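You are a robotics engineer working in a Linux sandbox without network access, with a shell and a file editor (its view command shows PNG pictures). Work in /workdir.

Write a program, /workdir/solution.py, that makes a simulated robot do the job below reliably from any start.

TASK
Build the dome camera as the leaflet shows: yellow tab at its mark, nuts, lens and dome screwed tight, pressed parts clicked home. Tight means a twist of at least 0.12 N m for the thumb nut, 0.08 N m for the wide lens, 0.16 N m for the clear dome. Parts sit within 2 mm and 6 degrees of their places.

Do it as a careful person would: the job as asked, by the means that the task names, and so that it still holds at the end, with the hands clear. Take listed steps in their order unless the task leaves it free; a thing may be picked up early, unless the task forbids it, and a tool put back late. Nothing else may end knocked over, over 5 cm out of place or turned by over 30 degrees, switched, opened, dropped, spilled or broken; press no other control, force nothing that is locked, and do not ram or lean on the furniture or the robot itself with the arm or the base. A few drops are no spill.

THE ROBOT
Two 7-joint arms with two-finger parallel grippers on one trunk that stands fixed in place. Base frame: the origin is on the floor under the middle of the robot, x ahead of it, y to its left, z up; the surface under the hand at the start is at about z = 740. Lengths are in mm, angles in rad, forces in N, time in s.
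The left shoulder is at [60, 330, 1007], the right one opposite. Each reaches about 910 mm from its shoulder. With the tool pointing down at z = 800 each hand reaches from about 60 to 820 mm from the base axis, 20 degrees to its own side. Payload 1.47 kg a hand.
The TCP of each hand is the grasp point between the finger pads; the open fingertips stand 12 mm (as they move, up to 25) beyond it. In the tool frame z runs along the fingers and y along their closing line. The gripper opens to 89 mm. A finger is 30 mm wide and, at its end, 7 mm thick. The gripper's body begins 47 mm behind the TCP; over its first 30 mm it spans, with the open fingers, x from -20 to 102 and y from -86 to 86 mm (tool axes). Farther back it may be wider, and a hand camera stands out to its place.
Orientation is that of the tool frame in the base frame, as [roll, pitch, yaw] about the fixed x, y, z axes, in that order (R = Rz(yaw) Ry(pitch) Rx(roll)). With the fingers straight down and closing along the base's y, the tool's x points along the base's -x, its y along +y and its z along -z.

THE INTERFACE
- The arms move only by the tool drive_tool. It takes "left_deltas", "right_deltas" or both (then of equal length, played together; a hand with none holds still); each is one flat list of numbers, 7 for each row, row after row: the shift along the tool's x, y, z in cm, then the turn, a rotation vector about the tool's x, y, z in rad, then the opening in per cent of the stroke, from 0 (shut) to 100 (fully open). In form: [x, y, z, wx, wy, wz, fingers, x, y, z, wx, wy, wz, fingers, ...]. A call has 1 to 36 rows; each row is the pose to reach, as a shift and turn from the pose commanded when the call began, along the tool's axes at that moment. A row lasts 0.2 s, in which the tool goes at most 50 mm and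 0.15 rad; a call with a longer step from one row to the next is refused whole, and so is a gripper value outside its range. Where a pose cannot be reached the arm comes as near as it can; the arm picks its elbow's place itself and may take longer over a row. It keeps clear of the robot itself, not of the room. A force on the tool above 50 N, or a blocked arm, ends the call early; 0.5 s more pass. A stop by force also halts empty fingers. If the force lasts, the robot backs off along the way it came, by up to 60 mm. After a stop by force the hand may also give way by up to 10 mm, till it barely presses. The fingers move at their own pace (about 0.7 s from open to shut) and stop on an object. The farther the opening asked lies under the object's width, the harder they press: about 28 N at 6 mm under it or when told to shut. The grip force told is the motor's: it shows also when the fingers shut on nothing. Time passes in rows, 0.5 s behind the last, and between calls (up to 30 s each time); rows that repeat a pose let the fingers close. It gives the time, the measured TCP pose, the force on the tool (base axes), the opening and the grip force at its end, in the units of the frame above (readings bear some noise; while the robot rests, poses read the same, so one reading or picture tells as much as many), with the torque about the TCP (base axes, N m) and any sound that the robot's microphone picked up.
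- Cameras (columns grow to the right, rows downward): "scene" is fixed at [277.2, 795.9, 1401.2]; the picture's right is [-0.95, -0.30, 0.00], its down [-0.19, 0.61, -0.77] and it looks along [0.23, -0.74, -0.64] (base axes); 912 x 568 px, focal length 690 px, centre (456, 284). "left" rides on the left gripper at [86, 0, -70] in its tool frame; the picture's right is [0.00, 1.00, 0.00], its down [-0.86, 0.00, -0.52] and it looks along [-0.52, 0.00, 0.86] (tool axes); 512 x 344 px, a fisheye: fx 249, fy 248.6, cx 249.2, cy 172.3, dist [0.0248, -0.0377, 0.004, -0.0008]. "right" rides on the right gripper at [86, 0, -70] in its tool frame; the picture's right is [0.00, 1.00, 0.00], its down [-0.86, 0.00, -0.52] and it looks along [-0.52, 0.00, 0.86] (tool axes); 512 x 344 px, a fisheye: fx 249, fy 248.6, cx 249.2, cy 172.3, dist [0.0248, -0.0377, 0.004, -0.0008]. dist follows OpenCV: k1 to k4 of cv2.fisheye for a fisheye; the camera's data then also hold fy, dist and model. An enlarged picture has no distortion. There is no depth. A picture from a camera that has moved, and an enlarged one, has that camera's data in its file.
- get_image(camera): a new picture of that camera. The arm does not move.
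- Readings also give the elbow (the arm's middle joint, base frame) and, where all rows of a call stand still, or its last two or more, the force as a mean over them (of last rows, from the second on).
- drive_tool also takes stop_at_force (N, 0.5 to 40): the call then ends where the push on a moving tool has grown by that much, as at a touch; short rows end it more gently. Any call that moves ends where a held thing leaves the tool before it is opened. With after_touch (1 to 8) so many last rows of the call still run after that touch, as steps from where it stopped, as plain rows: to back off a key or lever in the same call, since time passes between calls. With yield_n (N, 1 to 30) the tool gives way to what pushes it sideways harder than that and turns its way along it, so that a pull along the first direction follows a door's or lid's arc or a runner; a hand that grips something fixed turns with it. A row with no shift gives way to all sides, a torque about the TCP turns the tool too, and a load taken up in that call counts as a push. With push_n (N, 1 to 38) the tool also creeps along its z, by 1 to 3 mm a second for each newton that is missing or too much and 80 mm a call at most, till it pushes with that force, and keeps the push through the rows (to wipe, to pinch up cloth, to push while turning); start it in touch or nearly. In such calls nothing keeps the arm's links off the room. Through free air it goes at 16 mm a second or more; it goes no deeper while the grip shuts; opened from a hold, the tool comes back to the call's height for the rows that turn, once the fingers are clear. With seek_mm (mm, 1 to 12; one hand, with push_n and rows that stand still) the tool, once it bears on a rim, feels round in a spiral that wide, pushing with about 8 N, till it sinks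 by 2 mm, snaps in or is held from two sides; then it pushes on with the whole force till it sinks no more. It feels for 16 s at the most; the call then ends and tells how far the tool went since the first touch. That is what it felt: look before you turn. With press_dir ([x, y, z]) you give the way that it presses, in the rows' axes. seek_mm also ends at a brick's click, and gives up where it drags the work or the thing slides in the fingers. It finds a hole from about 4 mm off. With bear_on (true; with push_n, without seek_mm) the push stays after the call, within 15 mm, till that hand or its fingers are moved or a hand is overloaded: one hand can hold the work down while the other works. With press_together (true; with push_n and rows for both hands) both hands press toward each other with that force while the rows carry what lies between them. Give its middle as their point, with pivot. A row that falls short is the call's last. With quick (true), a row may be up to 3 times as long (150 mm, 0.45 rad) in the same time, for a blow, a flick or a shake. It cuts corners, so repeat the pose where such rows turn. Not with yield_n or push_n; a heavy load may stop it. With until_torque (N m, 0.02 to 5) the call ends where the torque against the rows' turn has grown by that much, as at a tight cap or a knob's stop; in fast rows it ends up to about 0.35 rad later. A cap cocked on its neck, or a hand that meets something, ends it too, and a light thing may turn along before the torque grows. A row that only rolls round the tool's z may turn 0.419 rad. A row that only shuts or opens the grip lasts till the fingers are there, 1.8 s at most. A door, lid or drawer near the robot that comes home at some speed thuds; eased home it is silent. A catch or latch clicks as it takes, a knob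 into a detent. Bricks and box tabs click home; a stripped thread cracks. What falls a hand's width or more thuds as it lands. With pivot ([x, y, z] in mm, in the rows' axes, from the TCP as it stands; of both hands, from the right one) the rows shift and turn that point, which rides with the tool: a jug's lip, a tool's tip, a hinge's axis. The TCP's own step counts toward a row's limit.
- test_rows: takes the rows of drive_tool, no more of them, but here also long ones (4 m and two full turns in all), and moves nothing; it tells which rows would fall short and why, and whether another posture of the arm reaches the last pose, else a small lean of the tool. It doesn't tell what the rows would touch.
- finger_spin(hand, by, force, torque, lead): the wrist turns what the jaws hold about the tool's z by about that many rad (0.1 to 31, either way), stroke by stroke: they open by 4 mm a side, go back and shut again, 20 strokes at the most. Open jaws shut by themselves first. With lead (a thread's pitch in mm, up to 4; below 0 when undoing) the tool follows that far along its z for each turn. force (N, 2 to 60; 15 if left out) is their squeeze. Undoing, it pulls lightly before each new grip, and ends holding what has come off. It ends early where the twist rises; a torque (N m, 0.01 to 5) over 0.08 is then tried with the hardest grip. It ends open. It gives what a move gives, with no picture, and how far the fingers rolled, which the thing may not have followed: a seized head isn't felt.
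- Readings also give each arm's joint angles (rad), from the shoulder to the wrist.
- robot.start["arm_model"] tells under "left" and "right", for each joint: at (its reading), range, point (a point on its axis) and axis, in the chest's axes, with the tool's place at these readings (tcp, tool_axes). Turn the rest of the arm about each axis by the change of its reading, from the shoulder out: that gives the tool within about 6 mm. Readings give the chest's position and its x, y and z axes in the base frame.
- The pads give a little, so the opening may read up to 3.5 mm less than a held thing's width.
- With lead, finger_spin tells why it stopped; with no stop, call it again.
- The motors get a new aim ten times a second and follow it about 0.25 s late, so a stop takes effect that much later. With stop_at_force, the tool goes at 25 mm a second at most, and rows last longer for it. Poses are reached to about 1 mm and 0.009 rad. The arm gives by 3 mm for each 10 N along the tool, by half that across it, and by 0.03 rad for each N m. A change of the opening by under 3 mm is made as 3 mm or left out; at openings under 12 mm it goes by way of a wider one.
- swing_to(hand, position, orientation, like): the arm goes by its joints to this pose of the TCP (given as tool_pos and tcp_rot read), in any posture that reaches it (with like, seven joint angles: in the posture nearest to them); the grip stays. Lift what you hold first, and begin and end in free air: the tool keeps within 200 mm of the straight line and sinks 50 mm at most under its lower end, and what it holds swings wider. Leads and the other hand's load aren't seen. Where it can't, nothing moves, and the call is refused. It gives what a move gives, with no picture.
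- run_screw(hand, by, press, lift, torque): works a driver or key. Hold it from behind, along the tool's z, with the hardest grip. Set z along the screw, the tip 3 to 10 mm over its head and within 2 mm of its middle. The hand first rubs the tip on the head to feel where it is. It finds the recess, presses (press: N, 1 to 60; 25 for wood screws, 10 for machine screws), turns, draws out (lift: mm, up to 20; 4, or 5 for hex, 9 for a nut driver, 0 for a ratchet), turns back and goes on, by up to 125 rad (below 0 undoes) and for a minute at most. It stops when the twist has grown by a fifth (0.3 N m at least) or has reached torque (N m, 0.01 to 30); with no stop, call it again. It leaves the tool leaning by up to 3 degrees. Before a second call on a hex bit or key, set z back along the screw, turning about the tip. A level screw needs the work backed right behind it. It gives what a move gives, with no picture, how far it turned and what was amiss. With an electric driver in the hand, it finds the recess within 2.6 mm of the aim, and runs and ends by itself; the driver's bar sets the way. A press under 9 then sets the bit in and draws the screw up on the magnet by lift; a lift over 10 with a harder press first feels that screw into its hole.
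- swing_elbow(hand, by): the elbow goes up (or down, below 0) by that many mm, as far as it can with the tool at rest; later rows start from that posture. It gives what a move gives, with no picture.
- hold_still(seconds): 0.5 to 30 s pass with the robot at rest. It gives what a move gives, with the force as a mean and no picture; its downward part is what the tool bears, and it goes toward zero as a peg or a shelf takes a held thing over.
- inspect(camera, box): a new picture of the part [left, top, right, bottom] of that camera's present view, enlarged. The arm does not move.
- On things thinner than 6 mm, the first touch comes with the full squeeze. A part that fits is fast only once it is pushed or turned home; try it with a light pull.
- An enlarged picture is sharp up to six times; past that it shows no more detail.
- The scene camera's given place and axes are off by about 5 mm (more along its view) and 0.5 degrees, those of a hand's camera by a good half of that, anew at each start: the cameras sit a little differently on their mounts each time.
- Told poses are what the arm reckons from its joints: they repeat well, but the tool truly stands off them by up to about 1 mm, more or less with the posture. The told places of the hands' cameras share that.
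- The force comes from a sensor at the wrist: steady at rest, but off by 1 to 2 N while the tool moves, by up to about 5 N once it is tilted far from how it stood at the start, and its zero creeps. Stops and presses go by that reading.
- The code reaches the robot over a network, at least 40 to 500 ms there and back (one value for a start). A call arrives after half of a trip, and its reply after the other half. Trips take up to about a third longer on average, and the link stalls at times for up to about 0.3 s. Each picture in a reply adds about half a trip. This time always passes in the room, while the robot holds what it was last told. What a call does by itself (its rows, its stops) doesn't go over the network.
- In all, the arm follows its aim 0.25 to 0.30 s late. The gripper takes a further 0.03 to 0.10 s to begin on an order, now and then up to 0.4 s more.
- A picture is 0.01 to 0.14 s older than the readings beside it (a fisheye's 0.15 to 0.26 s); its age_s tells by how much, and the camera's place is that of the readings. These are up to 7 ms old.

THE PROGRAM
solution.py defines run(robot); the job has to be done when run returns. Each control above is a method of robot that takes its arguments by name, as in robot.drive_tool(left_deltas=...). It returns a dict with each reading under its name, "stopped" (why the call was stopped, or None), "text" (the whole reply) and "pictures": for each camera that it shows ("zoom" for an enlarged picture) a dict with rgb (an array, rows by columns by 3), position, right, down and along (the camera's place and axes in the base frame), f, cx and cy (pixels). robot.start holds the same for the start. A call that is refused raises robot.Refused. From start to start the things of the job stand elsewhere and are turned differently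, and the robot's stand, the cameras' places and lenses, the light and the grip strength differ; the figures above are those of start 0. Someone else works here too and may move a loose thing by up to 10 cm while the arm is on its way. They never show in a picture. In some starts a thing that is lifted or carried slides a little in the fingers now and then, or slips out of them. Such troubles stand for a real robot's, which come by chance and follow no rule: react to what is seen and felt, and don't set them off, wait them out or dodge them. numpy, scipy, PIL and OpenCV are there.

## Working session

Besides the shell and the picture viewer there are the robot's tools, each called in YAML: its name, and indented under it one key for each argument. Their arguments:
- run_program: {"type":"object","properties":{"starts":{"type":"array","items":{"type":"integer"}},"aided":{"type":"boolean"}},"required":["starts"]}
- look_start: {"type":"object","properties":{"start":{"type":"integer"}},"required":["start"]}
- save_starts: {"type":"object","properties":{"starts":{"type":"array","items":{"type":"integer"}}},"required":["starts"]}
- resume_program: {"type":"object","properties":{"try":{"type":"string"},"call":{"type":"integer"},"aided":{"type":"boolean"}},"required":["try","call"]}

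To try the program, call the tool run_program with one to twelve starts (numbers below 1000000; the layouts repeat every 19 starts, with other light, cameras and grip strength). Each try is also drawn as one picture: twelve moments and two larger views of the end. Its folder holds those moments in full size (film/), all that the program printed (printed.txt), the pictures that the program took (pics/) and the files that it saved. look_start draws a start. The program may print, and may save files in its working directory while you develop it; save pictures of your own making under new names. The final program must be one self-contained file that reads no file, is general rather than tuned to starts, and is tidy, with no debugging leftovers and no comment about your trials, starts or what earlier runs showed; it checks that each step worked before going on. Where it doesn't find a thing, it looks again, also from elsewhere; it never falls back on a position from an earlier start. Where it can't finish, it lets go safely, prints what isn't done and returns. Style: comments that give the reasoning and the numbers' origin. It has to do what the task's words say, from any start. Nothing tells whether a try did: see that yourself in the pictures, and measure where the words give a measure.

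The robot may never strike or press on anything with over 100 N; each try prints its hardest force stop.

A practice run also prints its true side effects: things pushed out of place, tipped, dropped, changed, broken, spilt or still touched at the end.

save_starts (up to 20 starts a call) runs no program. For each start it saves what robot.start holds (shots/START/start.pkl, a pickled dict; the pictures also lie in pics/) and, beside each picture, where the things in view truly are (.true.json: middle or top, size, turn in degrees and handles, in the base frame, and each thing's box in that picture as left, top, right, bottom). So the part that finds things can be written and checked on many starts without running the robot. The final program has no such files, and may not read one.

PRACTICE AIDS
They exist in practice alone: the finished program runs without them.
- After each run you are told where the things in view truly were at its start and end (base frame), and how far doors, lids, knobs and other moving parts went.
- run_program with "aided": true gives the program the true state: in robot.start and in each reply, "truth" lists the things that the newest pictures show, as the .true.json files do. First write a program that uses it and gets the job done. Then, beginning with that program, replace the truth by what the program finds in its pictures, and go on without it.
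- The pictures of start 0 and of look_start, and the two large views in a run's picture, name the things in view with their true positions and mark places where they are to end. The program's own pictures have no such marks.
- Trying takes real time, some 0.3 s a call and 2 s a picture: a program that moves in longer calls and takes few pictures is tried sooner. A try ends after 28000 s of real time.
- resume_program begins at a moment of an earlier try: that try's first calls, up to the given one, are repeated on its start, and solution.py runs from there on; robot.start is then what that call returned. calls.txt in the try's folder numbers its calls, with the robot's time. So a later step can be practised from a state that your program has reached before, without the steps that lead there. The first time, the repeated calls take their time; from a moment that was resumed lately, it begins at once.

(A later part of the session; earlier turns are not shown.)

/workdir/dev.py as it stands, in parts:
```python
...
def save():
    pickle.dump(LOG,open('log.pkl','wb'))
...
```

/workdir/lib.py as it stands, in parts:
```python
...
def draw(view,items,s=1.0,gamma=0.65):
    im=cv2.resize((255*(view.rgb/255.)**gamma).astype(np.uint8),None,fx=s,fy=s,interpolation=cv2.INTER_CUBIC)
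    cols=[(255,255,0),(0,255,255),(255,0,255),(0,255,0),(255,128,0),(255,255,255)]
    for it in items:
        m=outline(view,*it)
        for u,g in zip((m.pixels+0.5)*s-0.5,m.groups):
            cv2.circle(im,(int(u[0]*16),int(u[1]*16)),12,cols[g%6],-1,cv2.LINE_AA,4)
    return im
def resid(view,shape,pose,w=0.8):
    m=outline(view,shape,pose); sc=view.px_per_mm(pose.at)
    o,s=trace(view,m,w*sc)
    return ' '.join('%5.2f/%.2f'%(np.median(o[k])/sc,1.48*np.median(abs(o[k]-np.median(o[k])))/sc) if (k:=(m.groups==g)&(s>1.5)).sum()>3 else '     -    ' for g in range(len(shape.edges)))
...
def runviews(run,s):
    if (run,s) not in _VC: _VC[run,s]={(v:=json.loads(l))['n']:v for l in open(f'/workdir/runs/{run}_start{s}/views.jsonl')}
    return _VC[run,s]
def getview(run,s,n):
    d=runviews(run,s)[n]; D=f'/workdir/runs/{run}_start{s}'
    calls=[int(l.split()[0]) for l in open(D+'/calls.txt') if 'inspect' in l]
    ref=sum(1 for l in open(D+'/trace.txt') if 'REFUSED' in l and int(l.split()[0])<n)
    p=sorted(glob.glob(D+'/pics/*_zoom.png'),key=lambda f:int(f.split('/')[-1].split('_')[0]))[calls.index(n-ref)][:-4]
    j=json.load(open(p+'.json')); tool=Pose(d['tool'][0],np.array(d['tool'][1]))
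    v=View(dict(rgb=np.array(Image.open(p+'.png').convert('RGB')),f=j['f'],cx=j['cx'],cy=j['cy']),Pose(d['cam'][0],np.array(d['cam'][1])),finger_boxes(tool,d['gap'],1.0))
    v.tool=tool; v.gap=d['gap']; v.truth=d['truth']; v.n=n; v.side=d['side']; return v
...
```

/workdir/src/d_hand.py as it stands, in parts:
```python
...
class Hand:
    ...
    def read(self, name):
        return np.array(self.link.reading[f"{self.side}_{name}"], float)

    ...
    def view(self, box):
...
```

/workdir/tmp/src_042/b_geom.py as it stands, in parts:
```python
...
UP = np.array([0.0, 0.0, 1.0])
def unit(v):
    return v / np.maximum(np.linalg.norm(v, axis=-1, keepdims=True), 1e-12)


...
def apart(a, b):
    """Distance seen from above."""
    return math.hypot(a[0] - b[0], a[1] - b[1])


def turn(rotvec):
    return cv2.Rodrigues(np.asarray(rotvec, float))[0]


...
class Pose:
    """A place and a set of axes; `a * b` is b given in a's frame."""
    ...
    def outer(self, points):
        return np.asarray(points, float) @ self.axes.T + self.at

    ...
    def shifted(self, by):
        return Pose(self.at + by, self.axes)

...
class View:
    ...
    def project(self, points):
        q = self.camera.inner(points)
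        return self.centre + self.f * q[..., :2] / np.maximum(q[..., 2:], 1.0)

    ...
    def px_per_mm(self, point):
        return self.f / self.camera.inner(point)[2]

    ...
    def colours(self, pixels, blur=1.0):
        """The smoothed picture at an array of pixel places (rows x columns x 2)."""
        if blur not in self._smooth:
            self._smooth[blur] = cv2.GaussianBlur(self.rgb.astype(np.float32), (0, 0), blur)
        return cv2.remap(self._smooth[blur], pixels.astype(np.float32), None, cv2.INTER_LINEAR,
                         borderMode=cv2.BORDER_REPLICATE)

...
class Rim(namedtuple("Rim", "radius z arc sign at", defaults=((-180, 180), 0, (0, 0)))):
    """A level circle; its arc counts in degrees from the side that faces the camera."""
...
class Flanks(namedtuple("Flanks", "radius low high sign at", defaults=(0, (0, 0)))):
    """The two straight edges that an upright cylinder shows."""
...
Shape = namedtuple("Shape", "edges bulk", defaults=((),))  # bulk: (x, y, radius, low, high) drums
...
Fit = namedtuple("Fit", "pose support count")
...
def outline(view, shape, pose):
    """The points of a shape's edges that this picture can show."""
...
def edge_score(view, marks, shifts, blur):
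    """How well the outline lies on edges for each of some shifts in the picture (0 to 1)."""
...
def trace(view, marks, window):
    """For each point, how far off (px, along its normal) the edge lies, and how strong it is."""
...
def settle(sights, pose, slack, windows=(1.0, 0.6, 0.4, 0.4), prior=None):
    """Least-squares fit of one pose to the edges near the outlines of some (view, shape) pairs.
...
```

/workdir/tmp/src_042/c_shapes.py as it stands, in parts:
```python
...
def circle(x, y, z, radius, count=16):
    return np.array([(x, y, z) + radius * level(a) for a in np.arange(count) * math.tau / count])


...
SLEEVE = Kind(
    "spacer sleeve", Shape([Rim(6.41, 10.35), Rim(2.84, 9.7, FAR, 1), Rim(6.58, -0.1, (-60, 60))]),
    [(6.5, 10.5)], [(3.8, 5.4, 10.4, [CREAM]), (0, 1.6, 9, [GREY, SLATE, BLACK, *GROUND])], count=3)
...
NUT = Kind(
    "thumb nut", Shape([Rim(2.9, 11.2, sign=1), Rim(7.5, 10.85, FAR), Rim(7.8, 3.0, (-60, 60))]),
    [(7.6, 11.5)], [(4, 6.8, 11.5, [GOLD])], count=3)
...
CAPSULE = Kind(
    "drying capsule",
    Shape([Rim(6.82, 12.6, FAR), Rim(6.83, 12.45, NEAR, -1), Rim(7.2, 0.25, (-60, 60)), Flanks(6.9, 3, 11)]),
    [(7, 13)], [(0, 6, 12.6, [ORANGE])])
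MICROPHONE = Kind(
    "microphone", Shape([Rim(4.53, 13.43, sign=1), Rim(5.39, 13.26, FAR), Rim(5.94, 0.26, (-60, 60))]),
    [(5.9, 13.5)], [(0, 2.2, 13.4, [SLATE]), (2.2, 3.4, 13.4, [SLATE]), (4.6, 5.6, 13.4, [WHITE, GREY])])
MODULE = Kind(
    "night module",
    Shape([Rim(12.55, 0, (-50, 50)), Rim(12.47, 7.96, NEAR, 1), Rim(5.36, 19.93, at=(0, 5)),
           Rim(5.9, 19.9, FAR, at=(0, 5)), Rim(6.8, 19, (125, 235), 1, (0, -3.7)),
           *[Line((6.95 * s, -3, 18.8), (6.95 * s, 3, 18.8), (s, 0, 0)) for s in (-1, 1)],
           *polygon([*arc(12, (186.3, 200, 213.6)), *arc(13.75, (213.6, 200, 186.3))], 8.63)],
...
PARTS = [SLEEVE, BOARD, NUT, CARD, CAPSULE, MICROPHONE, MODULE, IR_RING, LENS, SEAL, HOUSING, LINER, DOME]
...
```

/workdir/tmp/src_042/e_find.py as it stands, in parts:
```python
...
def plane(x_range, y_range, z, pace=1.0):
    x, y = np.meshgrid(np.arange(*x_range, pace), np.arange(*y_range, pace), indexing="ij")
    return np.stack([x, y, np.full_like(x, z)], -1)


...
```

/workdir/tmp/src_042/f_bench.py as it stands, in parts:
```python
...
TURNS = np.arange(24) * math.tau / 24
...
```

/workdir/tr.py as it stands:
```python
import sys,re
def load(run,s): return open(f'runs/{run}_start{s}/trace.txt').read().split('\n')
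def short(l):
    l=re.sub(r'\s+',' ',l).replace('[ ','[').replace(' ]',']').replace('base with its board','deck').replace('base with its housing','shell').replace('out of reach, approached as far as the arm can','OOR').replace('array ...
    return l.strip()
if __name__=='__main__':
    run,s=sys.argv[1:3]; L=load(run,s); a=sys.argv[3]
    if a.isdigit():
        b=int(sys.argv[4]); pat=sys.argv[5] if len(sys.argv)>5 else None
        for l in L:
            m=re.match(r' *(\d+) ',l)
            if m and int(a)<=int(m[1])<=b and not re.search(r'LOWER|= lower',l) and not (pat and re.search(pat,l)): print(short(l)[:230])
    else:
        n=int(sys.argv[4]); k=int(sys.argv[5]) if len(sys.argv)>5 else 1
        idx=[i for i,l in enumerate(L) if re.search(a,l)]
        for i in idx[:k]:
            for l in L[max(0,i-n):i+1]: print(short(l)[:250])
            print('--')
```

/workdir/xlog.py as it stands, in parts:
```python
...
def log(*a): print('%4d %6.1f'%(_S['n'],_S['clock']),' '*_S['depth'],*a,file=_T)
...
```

View /workdir/tmp/a.png

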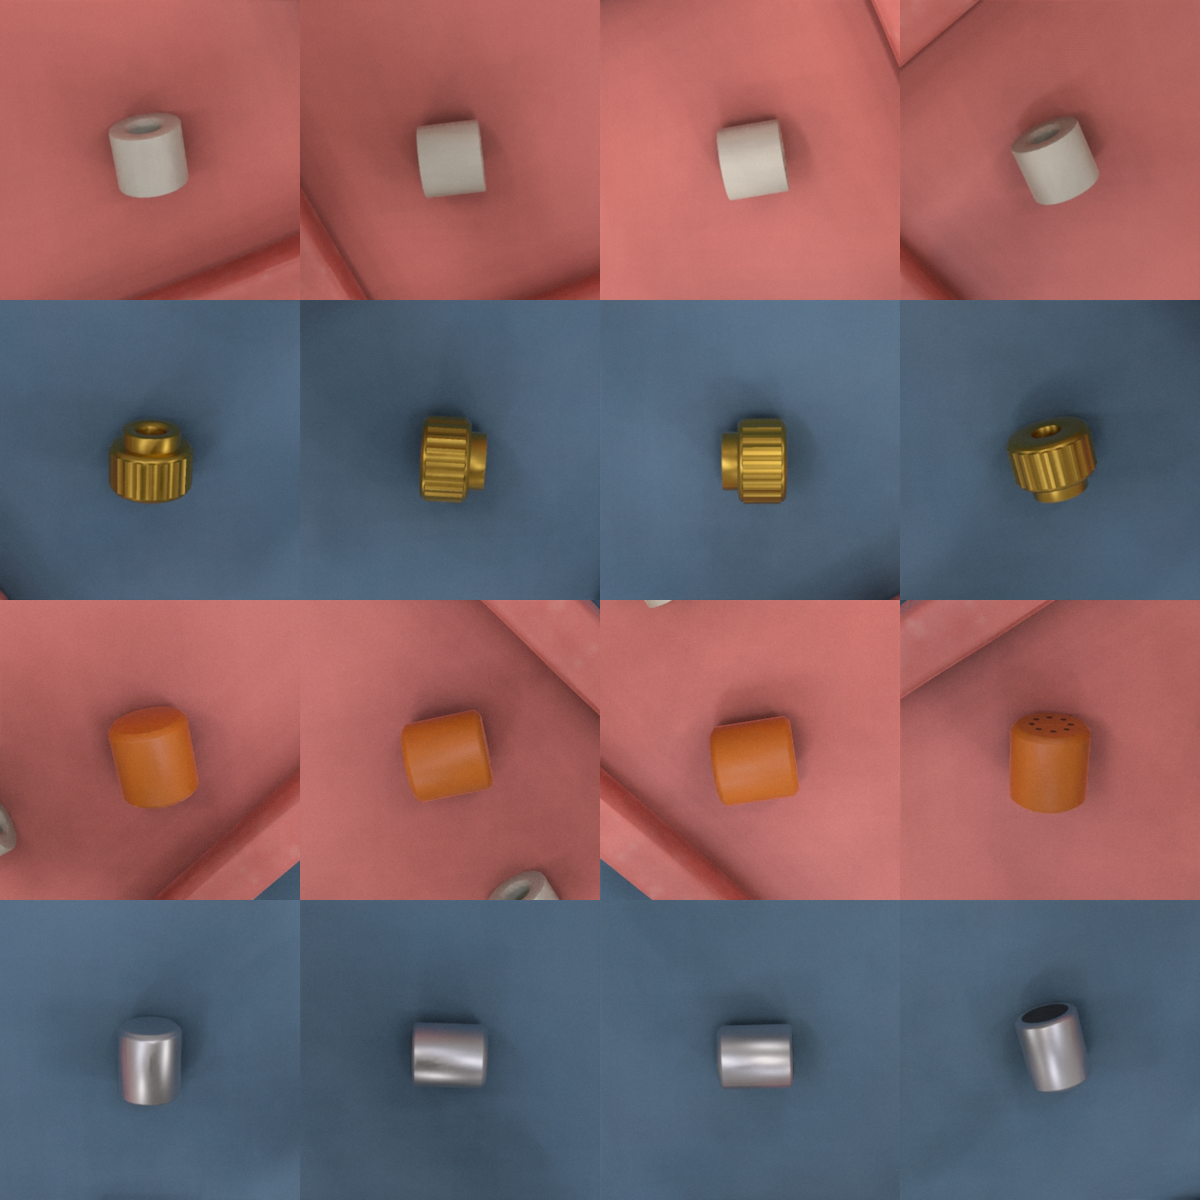

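```bash
cd /workdir
cat > hunt0.py <<'EOF'
SIDES={SLEEVE:[(6.5,0,10.4)],NUT:[(7.5,3.3,11.3),(4.9,0,3.3)],CAPSULE:[(7,0,12.8)],MICROPHONE:[(5.9,0,13.4)],MODULE:[(12.5,0,8)]}
def any_way(kind):
    if kind in SIDES:
        return Shape([edge for r,low,high in SIDES[kind] for edge in (Rim(r-0.2,low+0.1),Rim(r-0.2,high-0.1),Flanks(r,low+1,high-1))],[(0,0,*s) for s in SIDES[kind]])
    return Shape([e for e in kind.shape.edges if not isinstance(e,Line) and e.at==(0,0)],kind.shape.bulk)
def resting(kind,point,yaw,lean):
    axes=turn(yaw*UP)@turn((0,lean,0))
    return Pose(point+(kind.radius*math.sin(lean)+kind.height/2*math.cos(lean))*UP-kind.height/2*axes[:,2],axes)
def shade(views,kind,pose,z,way):
    out=[]
    for v in views:
        facing=way*unit(v.eye-pose.at)@pose.axes[:,2]
        pts=np.array([circle(0,0,z,r*kind.radius,24) for r in (0.2,0.4,0.5,0.6,0.7)])
        out.append((facing,np.percentile(np.log(v.colours(v.project(pose.outer(pts))).mean(-1)+12),5)))
    return max(out)[1]
def hunt(views,kind,place,reach,floors,verbose=False):
    shape=any_way(kind)
    leans=(0.35,0.7,1.05,math.pi/2) if kind in SIDES else (0.1,0.2,0.35,0.5)
    ways=[(0,0),*[(yaw,lean) for lean in leans for yaw in TURNS[::1 if lean>1.5 else 2]]]
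    shifts=plane((-reach,reach+1),(-reach,reach+1),0,1.5).reshape(-1,3)
    found=[]
    for z in floors:
        for yaw,lean in ways:
            pose=resting(kind,np.array([*place[:2],z]),yaw,lean); middle=pose.outer(kind.height/2*UP)
            score=sum(edge_score(v,outline(v,shape,pose),v.project(middle+shifts)-v.project(middle),round(0.7*v.px_per_mm(place))) for v in views)
            found.append((score.max(),pose.shifted(shifts[score.argmax()])))
    found.sort(key=lambda f:-f[0])
    fits=[settle([(v,shape) for v in views],p,(3,3,3,.2,.2,.2),(2,1.4,1,0.6,0.4)) for _,p in found[:12]]
    if verbose:
        for (s,p),f in zip(found,fits): print('   %.2f'%(s/len(views)),p.axes[:,2],'->',f.pose.outer(kind.height/2*UP),f.pose.axes[:,2],'%.2f'%f.support)
    return max(fits,key=lambda f:f.support),fits
EOF
cat > t45.py <<'EOF'
from lib import *
import time,ast,sys
exec(open('hunt0.py').read())
def laid():
    for s in (20,22):
        L=[re.search(r'LAID ([a-z ]+) (\d+) (.*)',l) for l in open(f'runs/042_start{s}/trace.txt') if 'LAID' in l]
        for i in range(0,len(L),5):
            g=L[i:i+5]; kind=next(k for k in PARTS if k.name==g[0][1]); t=ast.literal_eval(g[-1][3])
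            yield s,kind,t,[getview('042',s,int(m[2])) for m in g[1:]]
if __name__=='__main__':
  rng=np.random.default_rng(0); ims=[]
  for s,kind,t,views in laid():
    c=np.array(t['centre']); fl=748 if c[2]>752 else 740
    t0=time.time(); f,fits=hunt(views,kind,c+(*rng.uniform(-7,7,2),0),10,[fl])
    other=max([g.support for g in fits if abs(g.pose.axes[:,2]@f.pose.axes[:,2])<0.9] or [0]); flip=max([g.support for g in fits if g.pose.axes[:,2]@f.pose.axes[:,2]<-0.9] or [0])
    print(s,kind.name,t['tilt'],'err',f.pose.outer(kind.height/2*UP)-c,'axis',f.pose.axes[:,2],'sup %.2f other %.2f flip %.2f'%(f.support,other,flip),'shade %.2f'%(shade(views,kind,f.pose,kind.height,1)-shade(views,kind,f.pose,0,-1)),'%.1fs'%(time.time()-t0),resid(views[0],any_way(kind),f.pose))
    ims.append(cv2.resize(draw(views[0],[(any_way(kind),f.pose)])[100:-100,100:-100],(300,300)))
  Image.fromarray(np.concatenate([np.concatenate(ims[i:i+4],1) for i in (0,4,8)])).save('tmp/a.png')
EOF
python3 t45.py
```

```text
20 spacer sleeve 90 err [ 0.16  0.31 -0.12] axis [0.14 0.14 0.98] sup 0.52 other 0.49 flip 0.00 shade 0.15 2.5s -0.12/0.47 -0.10/0.40 -0.13/0.39
20 thumb nut 90 err [-1.01  1.11  0.29] axis [ 0.32 -0.17  0.93] sup 0.53 other 0.49 flip 0.00 shade 0.31 3.0s -0.26/0.47 -0.10/0.44      -          -          -          -    
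20 drying capsule 90 err [ 1.05  0.52 -0.52] axis [0.55 0.83 0.07] sup 0.72 other 0.58 flip 0.71 shade 0.40 2.4s  0.10/0.13 -0.03/0.12 -0.04/0.10
20 microphone 90 err [ 0.38  0.64 -0.27] axis [-0.1   0.29  0.95] sup 0.56 other 0.49 flip 0.00 shade 0.38 2.4s  0.02/0.34 -0.13/0.28 -0.08/0.34
20 night module 90 err [-0.07 -0.29 -0.17] axis [-1.    0.06  0.01] sup 0.54 other 0.42 flip 0.00 shade -0.27 2.3s -0.03/0.09  0.54/0.04  0.45/0.07
20 thumb nut 90 err [ 0.17 -0.18 -0.7 ] axis [0.03 0.27 0.96] sup 0.49 other 0.48 flip 0.00 shade 0.22 3.0s -0.13/0.25 -0.00/0.49 -0.08/0.39      -          -          -    
22 spacer sleeve 90 err [-0.06  0.78 -0.73] axis [-0.86  0.51 -0.01] sup 0.63 other 0.57 flip 0.60 shade 0.04 2.3s -0.19/0.73  0.06/0.03 -0.04/0.03
22 thumb nut 90 err [-0.99  1.72 -0.25] axis [ 0.29 -0.25  0.92] sup 0.52 other 0.44 flip 0.00 shade 0.20 3.0s      -      0.03/0.37      -          -          -          -    
22 drying capsule 0 err [ 0.54  0.86 -1.31] axis [0.02 0.01 1.  ] sup 0.72 other 0.00 flip 0.00 shade -0.08 2.3s  0.10/0.16  0.13/0.13 -0.06/0.14
22 microphone 90 err [ 0.26 -0.05 -1.12] axis [-0.89 -0.46 -0.03] sup 0.66 other 0.54 flip 0.65 shade -0.78 2.2s  0.12/0.12 -0.05/0.15  0.04/0.20
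22 thumb nut 90 err [ 0.53  1.25 -2.74] axis [-0.11  0.03  0.99] sup 0.50 other 0.46 flip 0.00 shade 0.37 2.9s -0.08/0.38 -0.08/0.40  0.29/0.62      -          -          -    Traceback (most recent call last):
  File "/workdir/t45.py", line 18, in <module>
    Image.fromarray(np.concatenate([np.concatenate(ims[i:i+4],1) for i in (0,4,8)])).save('tmp/a.png')
                    ~~~~~~~~~~~~~~^^^^^^^^^^^^^^^^^^^^^^^^^^^^^^^^^^^^^^^^^^^^^^^^^
ValueError: all the input array dimensions except for the concatenation axis must match exactly, but along dimension 1, the array at index 0 has size 1200 and the array at index 2 has size 900
```

View /workdir/tmp/a.png

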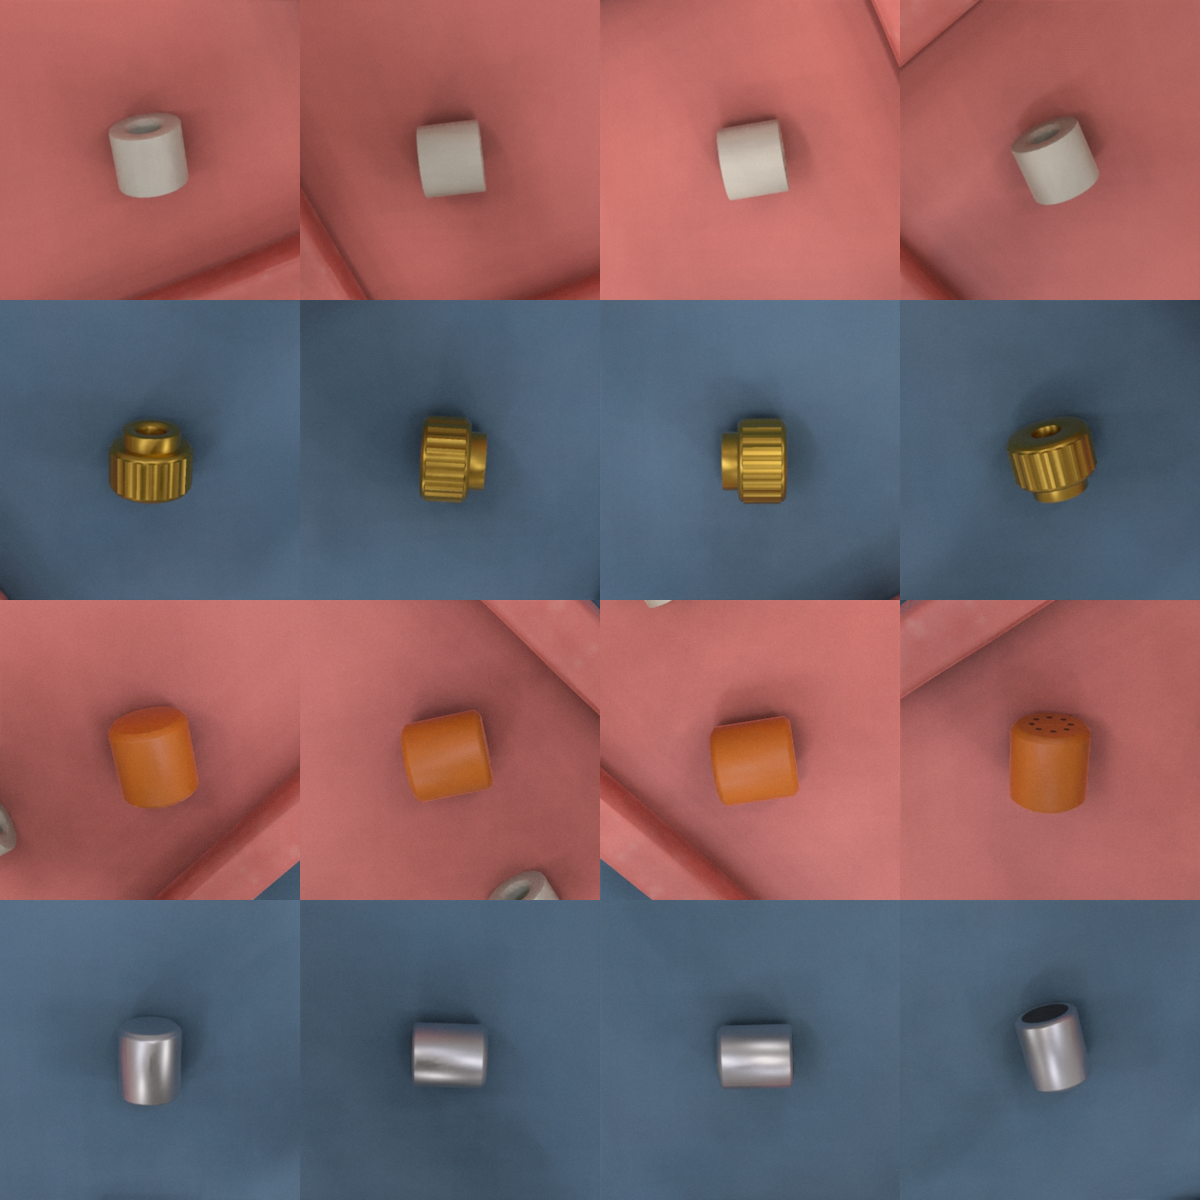

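```bash
cd /workdir; python3 - <<'EOF'
s=open('hunt0.py').read()
s=s[:s.index('def hunt(')]+'''
def disc(reach,pace):
    shifts=plane((-reach,reach+pace/2),(-reach,reach+pace/2),0,pace).reshape(-1,3)
    return shifts[np.linalg.norm(shifts,axis=1)<=reach+pace/2]
def scores(views,shape,pose,middle,shifts,blur):
    return np.array([edge_score(v,outline(v,shape,pose),v.project(middle+shifts)-v.project(middle),max(1,round(blur*v.px_per_mm(middle)))) for v in views])
def hunt(views,kind,place,reach,floors,verbose=False):
    shape=any_way(kind)
    leans=(0.35,0.7,1.05,math.pi/2) if kind in SIDES else (0.1,0.2,0.35,0.5)
    ways=[(0,0),*[(yaw,lean) for lean in leans for yaw in TURNS[::1 if lean>1.5 else 2]]]
    wide,near=disc(reach,1.5),disc(1.6,0.4)
    found=[]
    for z in floors:
        for yaw,lean in ways:
            pose=resting(kind,np.array([*place[:2],z]),yaw,lean); middle=pose.outer(kind.height/2*UP)
            shift=wide[scores(views,shape,pose,middle,wide,0.9).sum(0).argmax()]
            sc=scores(views,shape,pose.shifted(shift),middle+shift,near,0.3)
            found.append((sc.max(1).mean(),pose.shifted(shift+near[sc.argmax(1)].mean(0))))
    found.sort(key=lambda f:-f[0])
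    fits=[]
    for _,p in found[:12]:
        p=settle([(v,shape) for v in views],p,(3,3,3,.2,.2,.2),(1.4,1,0.8)).pose
        fits.append(Fit(p,np.mean([settle([(v,shape)],p,(1,1,1,1e-3,1e-3,1e-3)).support for v in views]),0))
    if verbose:
        for (s,p),f in zip(found,fits): print('   %.2f'%(s),p.axes[:,2],'->',f.pose.outer(kind.height/2*UP),f.pose.axes[:,2],'%.2f'%f.support)
    print('      coarse',found[0][1].axes[:,2],'%.2f'%found[0][0],'other %.2f'%max(s for s,p in found if abs(p.axes[:,2]@found[0][1].axes[:,2])<0.85))
    return max(fits,key=lambda f:f.support),fits
'''
open('hunt0.py','w').write(s)
s=open('t45.py').read().replace("  Image.fromarray","  ims+=[ims[0]*0]*(12-len(ims))\n  Image.fromarray"); open('t45.py','w').write(s)
EOF
python3 t45.py
```

```text
      coarse [ 0.97 -0.26  0.  ] 0.64 other 0.57
20 spacer sleeve 90 err [ 0.26  0.17 -0.2 ] axis [-0.96  0.27 -0.01] sup 0.64 other 0.53 flip 0.62 shade -0.22 3.3s -0.27/0.57  0.11/0.04 -0.03/0.04
      coarse [-0.87  0.5   0.  ] 0.53 other 0.51
20 thumb nut 90 err [0.65 0.49 0.5 ] axis [-0.83  0.55 -0.02] sup 0.64 other 0.54 flip 0.00 shade -0.17 4.3s  0.18/0.26 -0.01/0.19  0.11/0.44 -0.02/0.37 -0.09/0.33 -0.02/0.09
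      coarse [0.5  0.87 0.  ] 0.49 other 0.45
20 drying capsule 90 err [ 1.02  0.49 -0.55] axis [0.54 0.84 0.06] sup 0.73 other 0.61 flip 0.72 shade 0.43 2.9s  0.08/0.15 -0.00/0.15 -0.04/0.15
      coarse [ 0.87 -0.5   0.  ] 0.51 other 0.41
20 microphone 90 err [-0.19  0.44 -2.04] axis [ 0.79 -0.61  0.04] sup 0.72 other 0.52 flip 0.66 shade 0.72 2.7s  0.34/0.17 -0.24/0.34 -0.11/0.07
      coarse [-1.  0.  0.] 0.58 other 0.39
20 night module 90 err [-0.13 -0.1   0.25] axis [-1.    0.05 -0.01] sup 0.60 other 0.43 flip 0.00 shade -0.27 2.7s  0.10/0.37  0.15/0.14  0.09/0.54
      coarse [-0.71  0.71  0.  ] 0.53 other 0.51
20 thumb nut 90 err [ 0.51  0.26 -0.32] axis [-0.73  0.68 -0.04] sup 0.67 other 0.58 flip 0.00 shade 0.00 3.5s  0.24/0.44  0.16/0.17 -0.11/0.19  0.06/0.23 -0.06/0.11 -0.13/0.11
      coarse [ 0.87 -0.5   0.  ] 0.65 other 0.60
22 spacer sleeve 90 err [ 0.04  0.72 -0.7 ] axis [-0.86  0.51  0.  ] sup 0.71 other 0.64 flip 0.70 shade 0.05 2.7s -0.02/0.67  0.15/0.02 -0.04/0.02
      coarse [-0.71  0.71  0.  ] 0.57 other 0.53
22 thumb nut 90 err [ 0.79  0.59 -0.19] axis [-0.71  0.7  -0.02] sup 0.65 other 0.55 flip 0.00 shade -0.06 3.6s  0.18/0.34  0.02/0.13  0.04/0.34  0.04/0.36 -0.08/0.26  0.05/0.11
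      coarse [0. 0. 1.] 0.67 other 0.41
22 drying capsule 0 err [ 0.54  0.84 -1.31] axis [0.01 0.01 1.  ] sup 0.90 other 0.00 flip 0.00 shade -0.11 2.8s  0.12/0.18  0.15/0.17 -0.08/0.17
      coarse [-0.87 -0.5   0.  ] 0.47 other 0.40
22 microphone 90 err [ 0.21 -0.02 -1.07] axis [-0.9  -0.44 -0.02] sup 0.74 other 0.54 flip 0.73 shade -0.78 2.8s  0.17/0.21 -0.07/0.12  0.07/0.16
      coarse [-0.71  0.71  0.  ] 0.58 other 0.52
22 thumb nut 90 err [ 0.99  0.93 -0.67] axis [-0.71  0.7  -0.04] sup 0.66 other 0.51 flip 0.00 shade 0.06 3.6s  0.14/0.19  0.22/0.22 -0.27/0.06  0.10/0.26 -0.05/0.16  0.28/0.16
```

View /workdir/tmp/a.png

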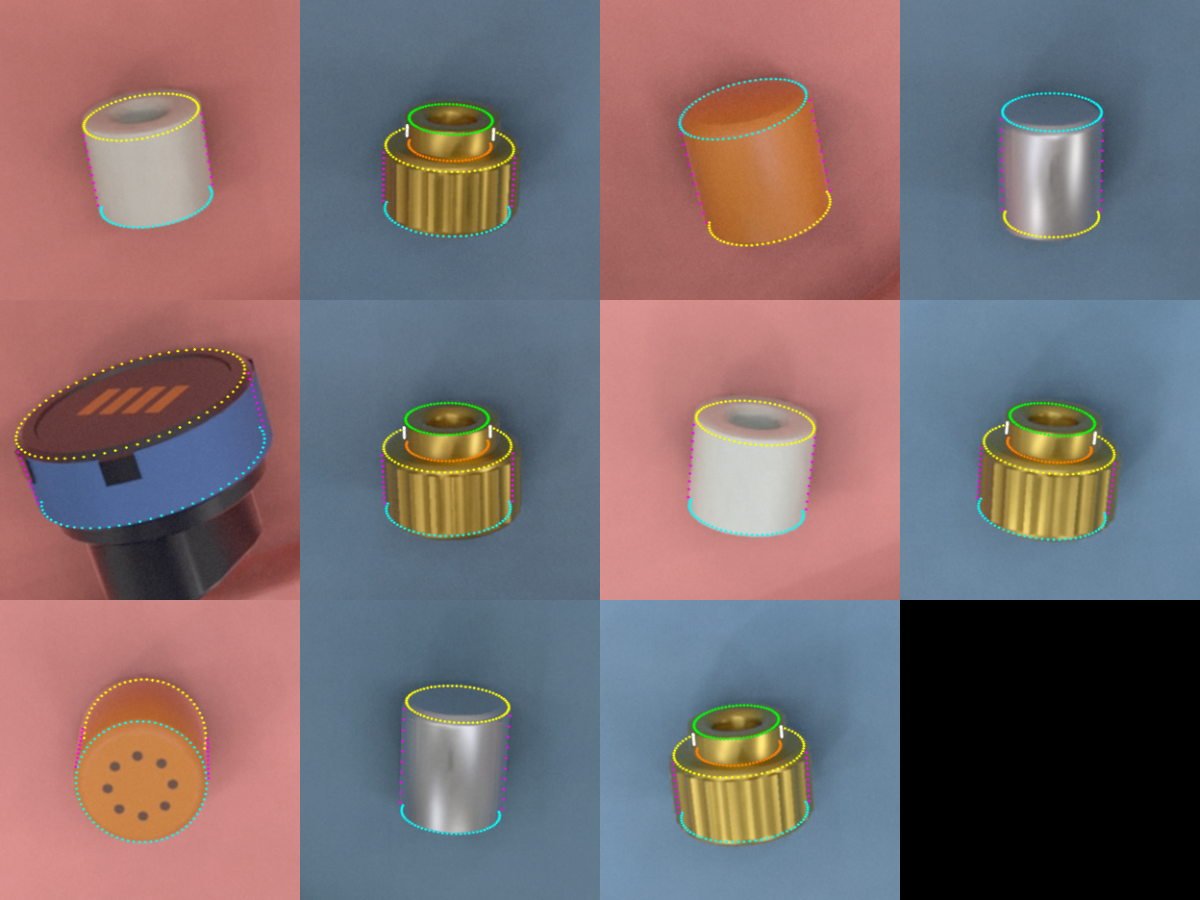

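```bash
cd /workdir; python3 - <<'EOF'
from lib import *
from tr import load,short
import collections
for d in sorted(glob.glob('runs/03[5-9]_*')+glob.glob('runs/04[0-3]_*')):
    run,s=d[5:8],int(d.split('start')[1])
    try: L=load(run,s); V=runviews(run,s)
    except Exception: continue
    for i,l in enumerate(L):
        if 'STOP' in l and 'left the' in l:
            n=int(l.split()[0]); pk=[x for x in L[:i] if 'PICK' in x][-1]; m=re.search(r'Plan\(\S+ \w+ ([a-z ]+)\[(.*?)\]',pk); name=m[1]; o=np.array(m[2].split(),float)
            at=np.array(re.search(r'\[(.*?)\]',l)[1].split(),float); nm={'board':'round board','base':'camera base'}.get(name,name)
            seen=[t for k in sorted(V) if n<k<n+70 for t in V[k]['truth'] if t['name']==nm and 'centre' in t]
            t=min(seen,key=lambda t:apart(t['centre'],at)) if seen else None
            u=unit((at-o)*(1,1,0))
            print(run,s,name,'way %.0f'%apart(at,o),'z',at[2],t and ('along %.0f across %.0f tilt %d'%((t['centre']-at)@u,np.cross(u,t['centre']-at)[2],t['tilt'])))
S=collections.defaultdict(list)
for s in (55,56,58,59,61,62,63,64,65,66,67):
    L=load('043',s)
    for i,l in enumerate(L):
        if '= find_fitted' in l:
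            m=re.search(r'FIT ([a-z ]+) view.*sup (\S+)',L[i-1]); S[m[1]].append(float(m[2]))
for k,v in S.items(): print(k,len(v),np.sort(v)[:4],np.median(v))
EOF
```

```text
036 42 light seal way 164 z 829.7 along -0 across 0 tilt 0
036 42 housing way 319 z 799.1 None
036 43 night module way 59 z 833.0 along -22 across 1 tilt 0
036 43 infrared ring way 191 z 819.6 along -1 across 0 tilt 0
036 43 light seal way 135 z 830.3 along 1 across -0 tilt 0
036 43 housing way 315 z 799.5 None
036 43 dome liner way 141 z 829.2 along 1 across 0 tilt 0
036 43 dome liner way 142 z 829.2 along 1 across -0 tilt 0
036 44 spacer sleeve way 108 z 806.8 along -28 across -2 tilt 180
036 45 infrared ring way 198 z 819.6 along -2 across -1 tilt 0
036 45 light seal way 15 z 851.2 along -16 across 1 tilt 0
036 45 light seal way 338 z 831.2 along -0 across -1 tilt 0
036 46 infrared ring way 123 z 819.5 along -1 across 1 tilt 0
036 46 light seal way 129 z 833.6 along 1 across 1 tilt 0
036 46 housing way 301 z 798.0 None
036 46 dome liner way 276 z 831.4 along 3 across -1 tilt 0
038 47 thumb nut way 73 z 823.7 along -40 across -3 tilt 0
038 47 housing way 322 z 799.8 None
038 48 housing way 324 z 798.0 None
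038 49 housing way 300 z 798.4 None
038 50 housing way 66 z 875.3 None
038 50 housing way 376 z 798.0 None
038 51 housing way 285 z 798.7 None
038 52 light seal way 413 z 829.9 along -0 across 1 tilt 13
038 53 infrared ring way 309 z 819.3 along -0 across 0 tilt 0
038 53 light seal way 206 z 828.1 along 1 across -0 tilt 0
038 53 housing way 360 z 799.1 None
038 53 dome liner way 143 z 829.1 along -1 across -1 tilt 0
038 54 thumb nut way 244 z 815.4 along 0 across -0 tilt 10
043 55 housing way 345 z 798.3 None
043 56 infrared ring way 147 z 820.5 along 1 across -0 tilt 0
043 56 housing way 325 z 798.9 None
043 58 housing way 1 z 874.1 None
043 58 housing way 322 z 799.5 None
043 59 housing way 296 z 798.9 None
043 60 infrared ring way 274 z 848.1 along 12 across 10 tilt 50
043 60 infrared ring way 240 z 816.4 along 44 across 33 tilt 49
043 60 light seal way 116 z 826.2 along -2 across 0 tilt 17
043 60 housing way 359 z 803.0 None
043 60 housing way 359 z 803.2 None
043 60 housing way 362 z 804.0 None
043 60 housing way 363 z 800.3 None
043 60 housing way 364 z 800.0 None
043 61 infrared ring way 211 z 819.1 along 0 across 0 tilt 0
043 61 housing way 316 z 797.9 None
043 62 infrared ring way 232 z 819.2 along 1 across -1 tilt 0
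043 62 light seal way 151 z 827.7 along -2 across 1 tilt 0
043 62 housing way 354 z 798.1 None
043 62 dome liner way 167 z 829.1 along 1 across -1 tilt 0
043 63 infrared ring way 257 z 819.0 along 1 across 0 tilt 0
043 64 housing way 321 z 798.5 None
043 64 dome liner way 273 z 829.8 along -1 across -0 tilt 0
043 65 housing way 302 z 798.8 None
043 66 light seal way 418 z 828.3 along -1 across 1 tilt 0
043 66 housing way 319 z 798.5 None
043 67 radio card way 25 z 778.2 along -6 across -0 tilt 90
043 67 housing way 358 z 797.5 None
spacer sleeve 33 [0.78 0.8  0.82 0.82] 0.85
board 11 [0.7  0.72 0.73 0.75] 0.77
thumb nut 66 [0.36 0.52 0.81 0.82] 0.9
radio card 20 [0.49 0.51 0.58 0.58] 0.625
drying capsule 22 [0.87 0.89 0.91 0.91] 0.94
microphone 22 [0.52 0.53 0.62 0.72] 0.99
night module 23 [0.64 0.65 0.67 0.71] 0.75
infrared ring 22 [0.52 0.7  0.7  0.71] 0.78
wide lens 22 [0.74 0.74 0.77 0.78] 0.835
light seal 22 [0.54 0.77 0.8  0.8 ] 0.83
housing 22 [0.77 0.78 0.79 0.8 ] 0.82
dome liner 22 [0.37 0.5  0.53 0.57] 0.645
clear dome 23 [0.65 0.76 0.78 0.78] 0.81
```

```bash
cd /workdir; for s in 20 22 21 29 30 31; do echo == $s; grep -A1 LEARN runs/042_start$s/trace.txt | tail -2 | sed 's/ \+/ /g' | cut -c1-520 | sed "s/'leaflet.*//"; done; grep -h "left the" runs/043_start{56,61,62}/trace.txt | sed 's/ \+/ /g' | cut -c1-100
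```

```text
== 20
 316 619.0 LEARN 24 missing [] work (array([585.3 , -42.1 , 741.15]), -0.01) leaflet [(np.float64(808.0), -0.07)] trays 2
 316 619.0 seal[ 411. -246.]0.95 housing[ 625. -337.]0.90 nut[651. 202.]0.83 liner[449. -48.]0.76 card[462. 33.]0.76 capsule[517. 121.]0.76 lens[ 492. -225.]0.71 ring[ 596. -199.]0.68 dome[ 687. -180.]0.66 sleeve[668. -84.]0.64 board[666. 304.]0.70 sleeve[707. 426.]0.53 nut[496. -86.]0.57 nut[531. 40.]0.41 sleeve[484. 135.]0.31 module[474. 191.]0.26 microphone[658. -77.]0.34
== 22
 255 493.2 LEARN 12 missing [] work (array([576.64, -60.07, 741.2 ]), 0.3) leaflet [(np.float64(818.0), -0.09)] trays 2
 255 493.2 seal[430. -76.]0.88 ring[ 411. -241.]0.71 capsule[524. 86.]0.93 liner[ 566. -399.]0.77 sleeve[413. 80.]0.80 lens[ 415. -349.]0.69 dome[ 714. -290.]0.68 card[412. 232.]0.67 housing[ 673. -401.]0.94 sleeve[461. 88.]0.65 nut[666. 98.]0.80 board[661. 199.]0.73 nut[ 472. -155.]0.46 module[482. 185.]0.32 nut[485. -4.]0.32 sleeve[482. -94.]0.26 microphone[808. 41.]0.36
== 21
 229 441.8 LEARN 12 missing [] work (array([516.15, 20.93, 740.09]), -1.57) leaflet [(np.float64(638.0), 0.01)] trays 2
 229 441.8 nut[426. 267.]0.92 card[371. 13.]0.76 nut[422. 14.]0.73 nut[507. 187.]0.92 capsule[409. 213.]0.90 housing[ 510. -272.]0.82 liner[ 361. -282.]0.75 ring[298. 44.]0.72 module[395. 85.]0.73 dome[ 539. -134.]0.66 board[502. 310.]0.67 sleeve[529. 401.]0.61 sleeve[479. 163.]0.56 microphone[283. 405.]0.79 seal[246. -45.]0.76 lens[ 276. -192.]0.70 sleeve[589. 34.]0.32
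== 29
 218 373.7 LEARN 12 missing [] work (array([551.02, 21.61, 740.37]), -1.29) leaflet [(np.float64(722.0), 0.07)] trays 2
 218 373.7 liner[ 493. -164.]0.76 ring[432. 7.]0.67 nut[411. 428.]0.80 microphone[407. 375.]0.80 housing[ 524. -293.]0.74 sleeve[420. 126.]0.82 card[357. 89.]0.72 capsule[412. 208.]0.75 lens[ 406. -169.]0.66 dome[ 588. -142.]0.65 seal[ 305. -174.]0.91 sleeve[629. 123.]0.66 board[537. 405.]0.63 sleeve[429. 67.]0.46 module[532. 209.]0.60 nut[508. 202.]0.28 nut[506. 288.]0.39
== 30
 221 446.4 LEARN 12 missing [] work (array([510.5 , 86.28, 740.76]), 0.12) leaflet [(np.float64(704.0), -0.01)] trays 2
 221 446.4 capsule[440. 303.]0.89 card[490. 446.]0.74 nut[427. 373.]0.85 housing[ 531. -213.]0.79 seal[ 326. -202.]0.81 ring[347. 89.]0.77 sleeve[423. 130.]0.82 nut[520. 175.]0.71 lens[412. -97.]0.72 dome[573. -57.]0.53 module[488. 231.]0.70 board[550. 360.]0.70 liner[522. -84.]0.59 sleeve[436. 561.]0.40 microphone[319. 439.]0.50 sleeve[354. 231.]0.69 nut[402. 261.]0.32
== 31
 219 394.8 LEARN 12 missing [] work (array([602.28, 26.36, 740.11]), -3.12) leaflet [(np.float64(890.0), -0.12)] trays 2
 219 394.8 capsule[577. 248.]0.89 nut[628. 259.]0.80 lens[ 568. -300.]0.70 nut[611. 173.]0.88 seal[ 544. -425.]0.89 sleeve[592. 277.]0.67 ring[ 464. -150.]0.80 sleeve[468. 1.]0.61 card[540. 366.]0.76 nut[655. 199.]0.76 microphone[575. 202.]0.69 liner[534. -90.]0.70 dome[759. -62.]0.65 housing[ 668. -356.]0.94 module[472. 223.]0.50 sleeve[501. 177.]0.36 board[762. 242.]0.37
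 917 1867.8 . L 3 [579. -14. 820.5] y1.32 l0.00 w-1.24 s-0.01 g27.9/0 [ 0.2 -0.1 0.4] STOP row 3: th
1062 2171.2 . R 3 [580.7 -14.9 798.9] y3.14 l0.00 w0.61 s0.06 g58.1/0 [ 0. -0.6 0.9] STOP row 3: the
1099 2308.6 . R 3 [585.9 -69.2 819.1] y-1.08 l0.00 w-1.63 s-0.02 g29.2/0 [-0.3 -0.5 0.8] STOP row 3:
1310 2738.6 . R 3 [583.9 -68.5 797.9] y1.36 l0.00 w2.32 s0.07 g58.0/0 [-0.1 -0.3 1. ] STOP row 3: th
 821 1784.5 . R 3 [441.8 -36.5 819.2] y1.46 l0.00 w2.38 s0.04 g28.8/0 [-0.7 -1.1 -0.8] STOP row 3: t
1079 2346.3 . R 3 [443.8 -39.3 827.7] y-1.72 l0.00 w-0.67 s0.10 g32.6/0 [-1.6 -1.5 0.3] STOP row 3: 
1114 2418.0 . R 3 [443.4 -40.2 798.1] y1.68 l0.01 w2.22 s0.11 g60.5/0 [-1. -1.6 -0.7] STOP row 3: th
1146 2474.2 . R 3 [443.8 -40.7 829.1] y1.42 l0.00 w2.46 s0.08 g36.5/0 [-1.2 -2.4 1.2] STOP row 3: th
```

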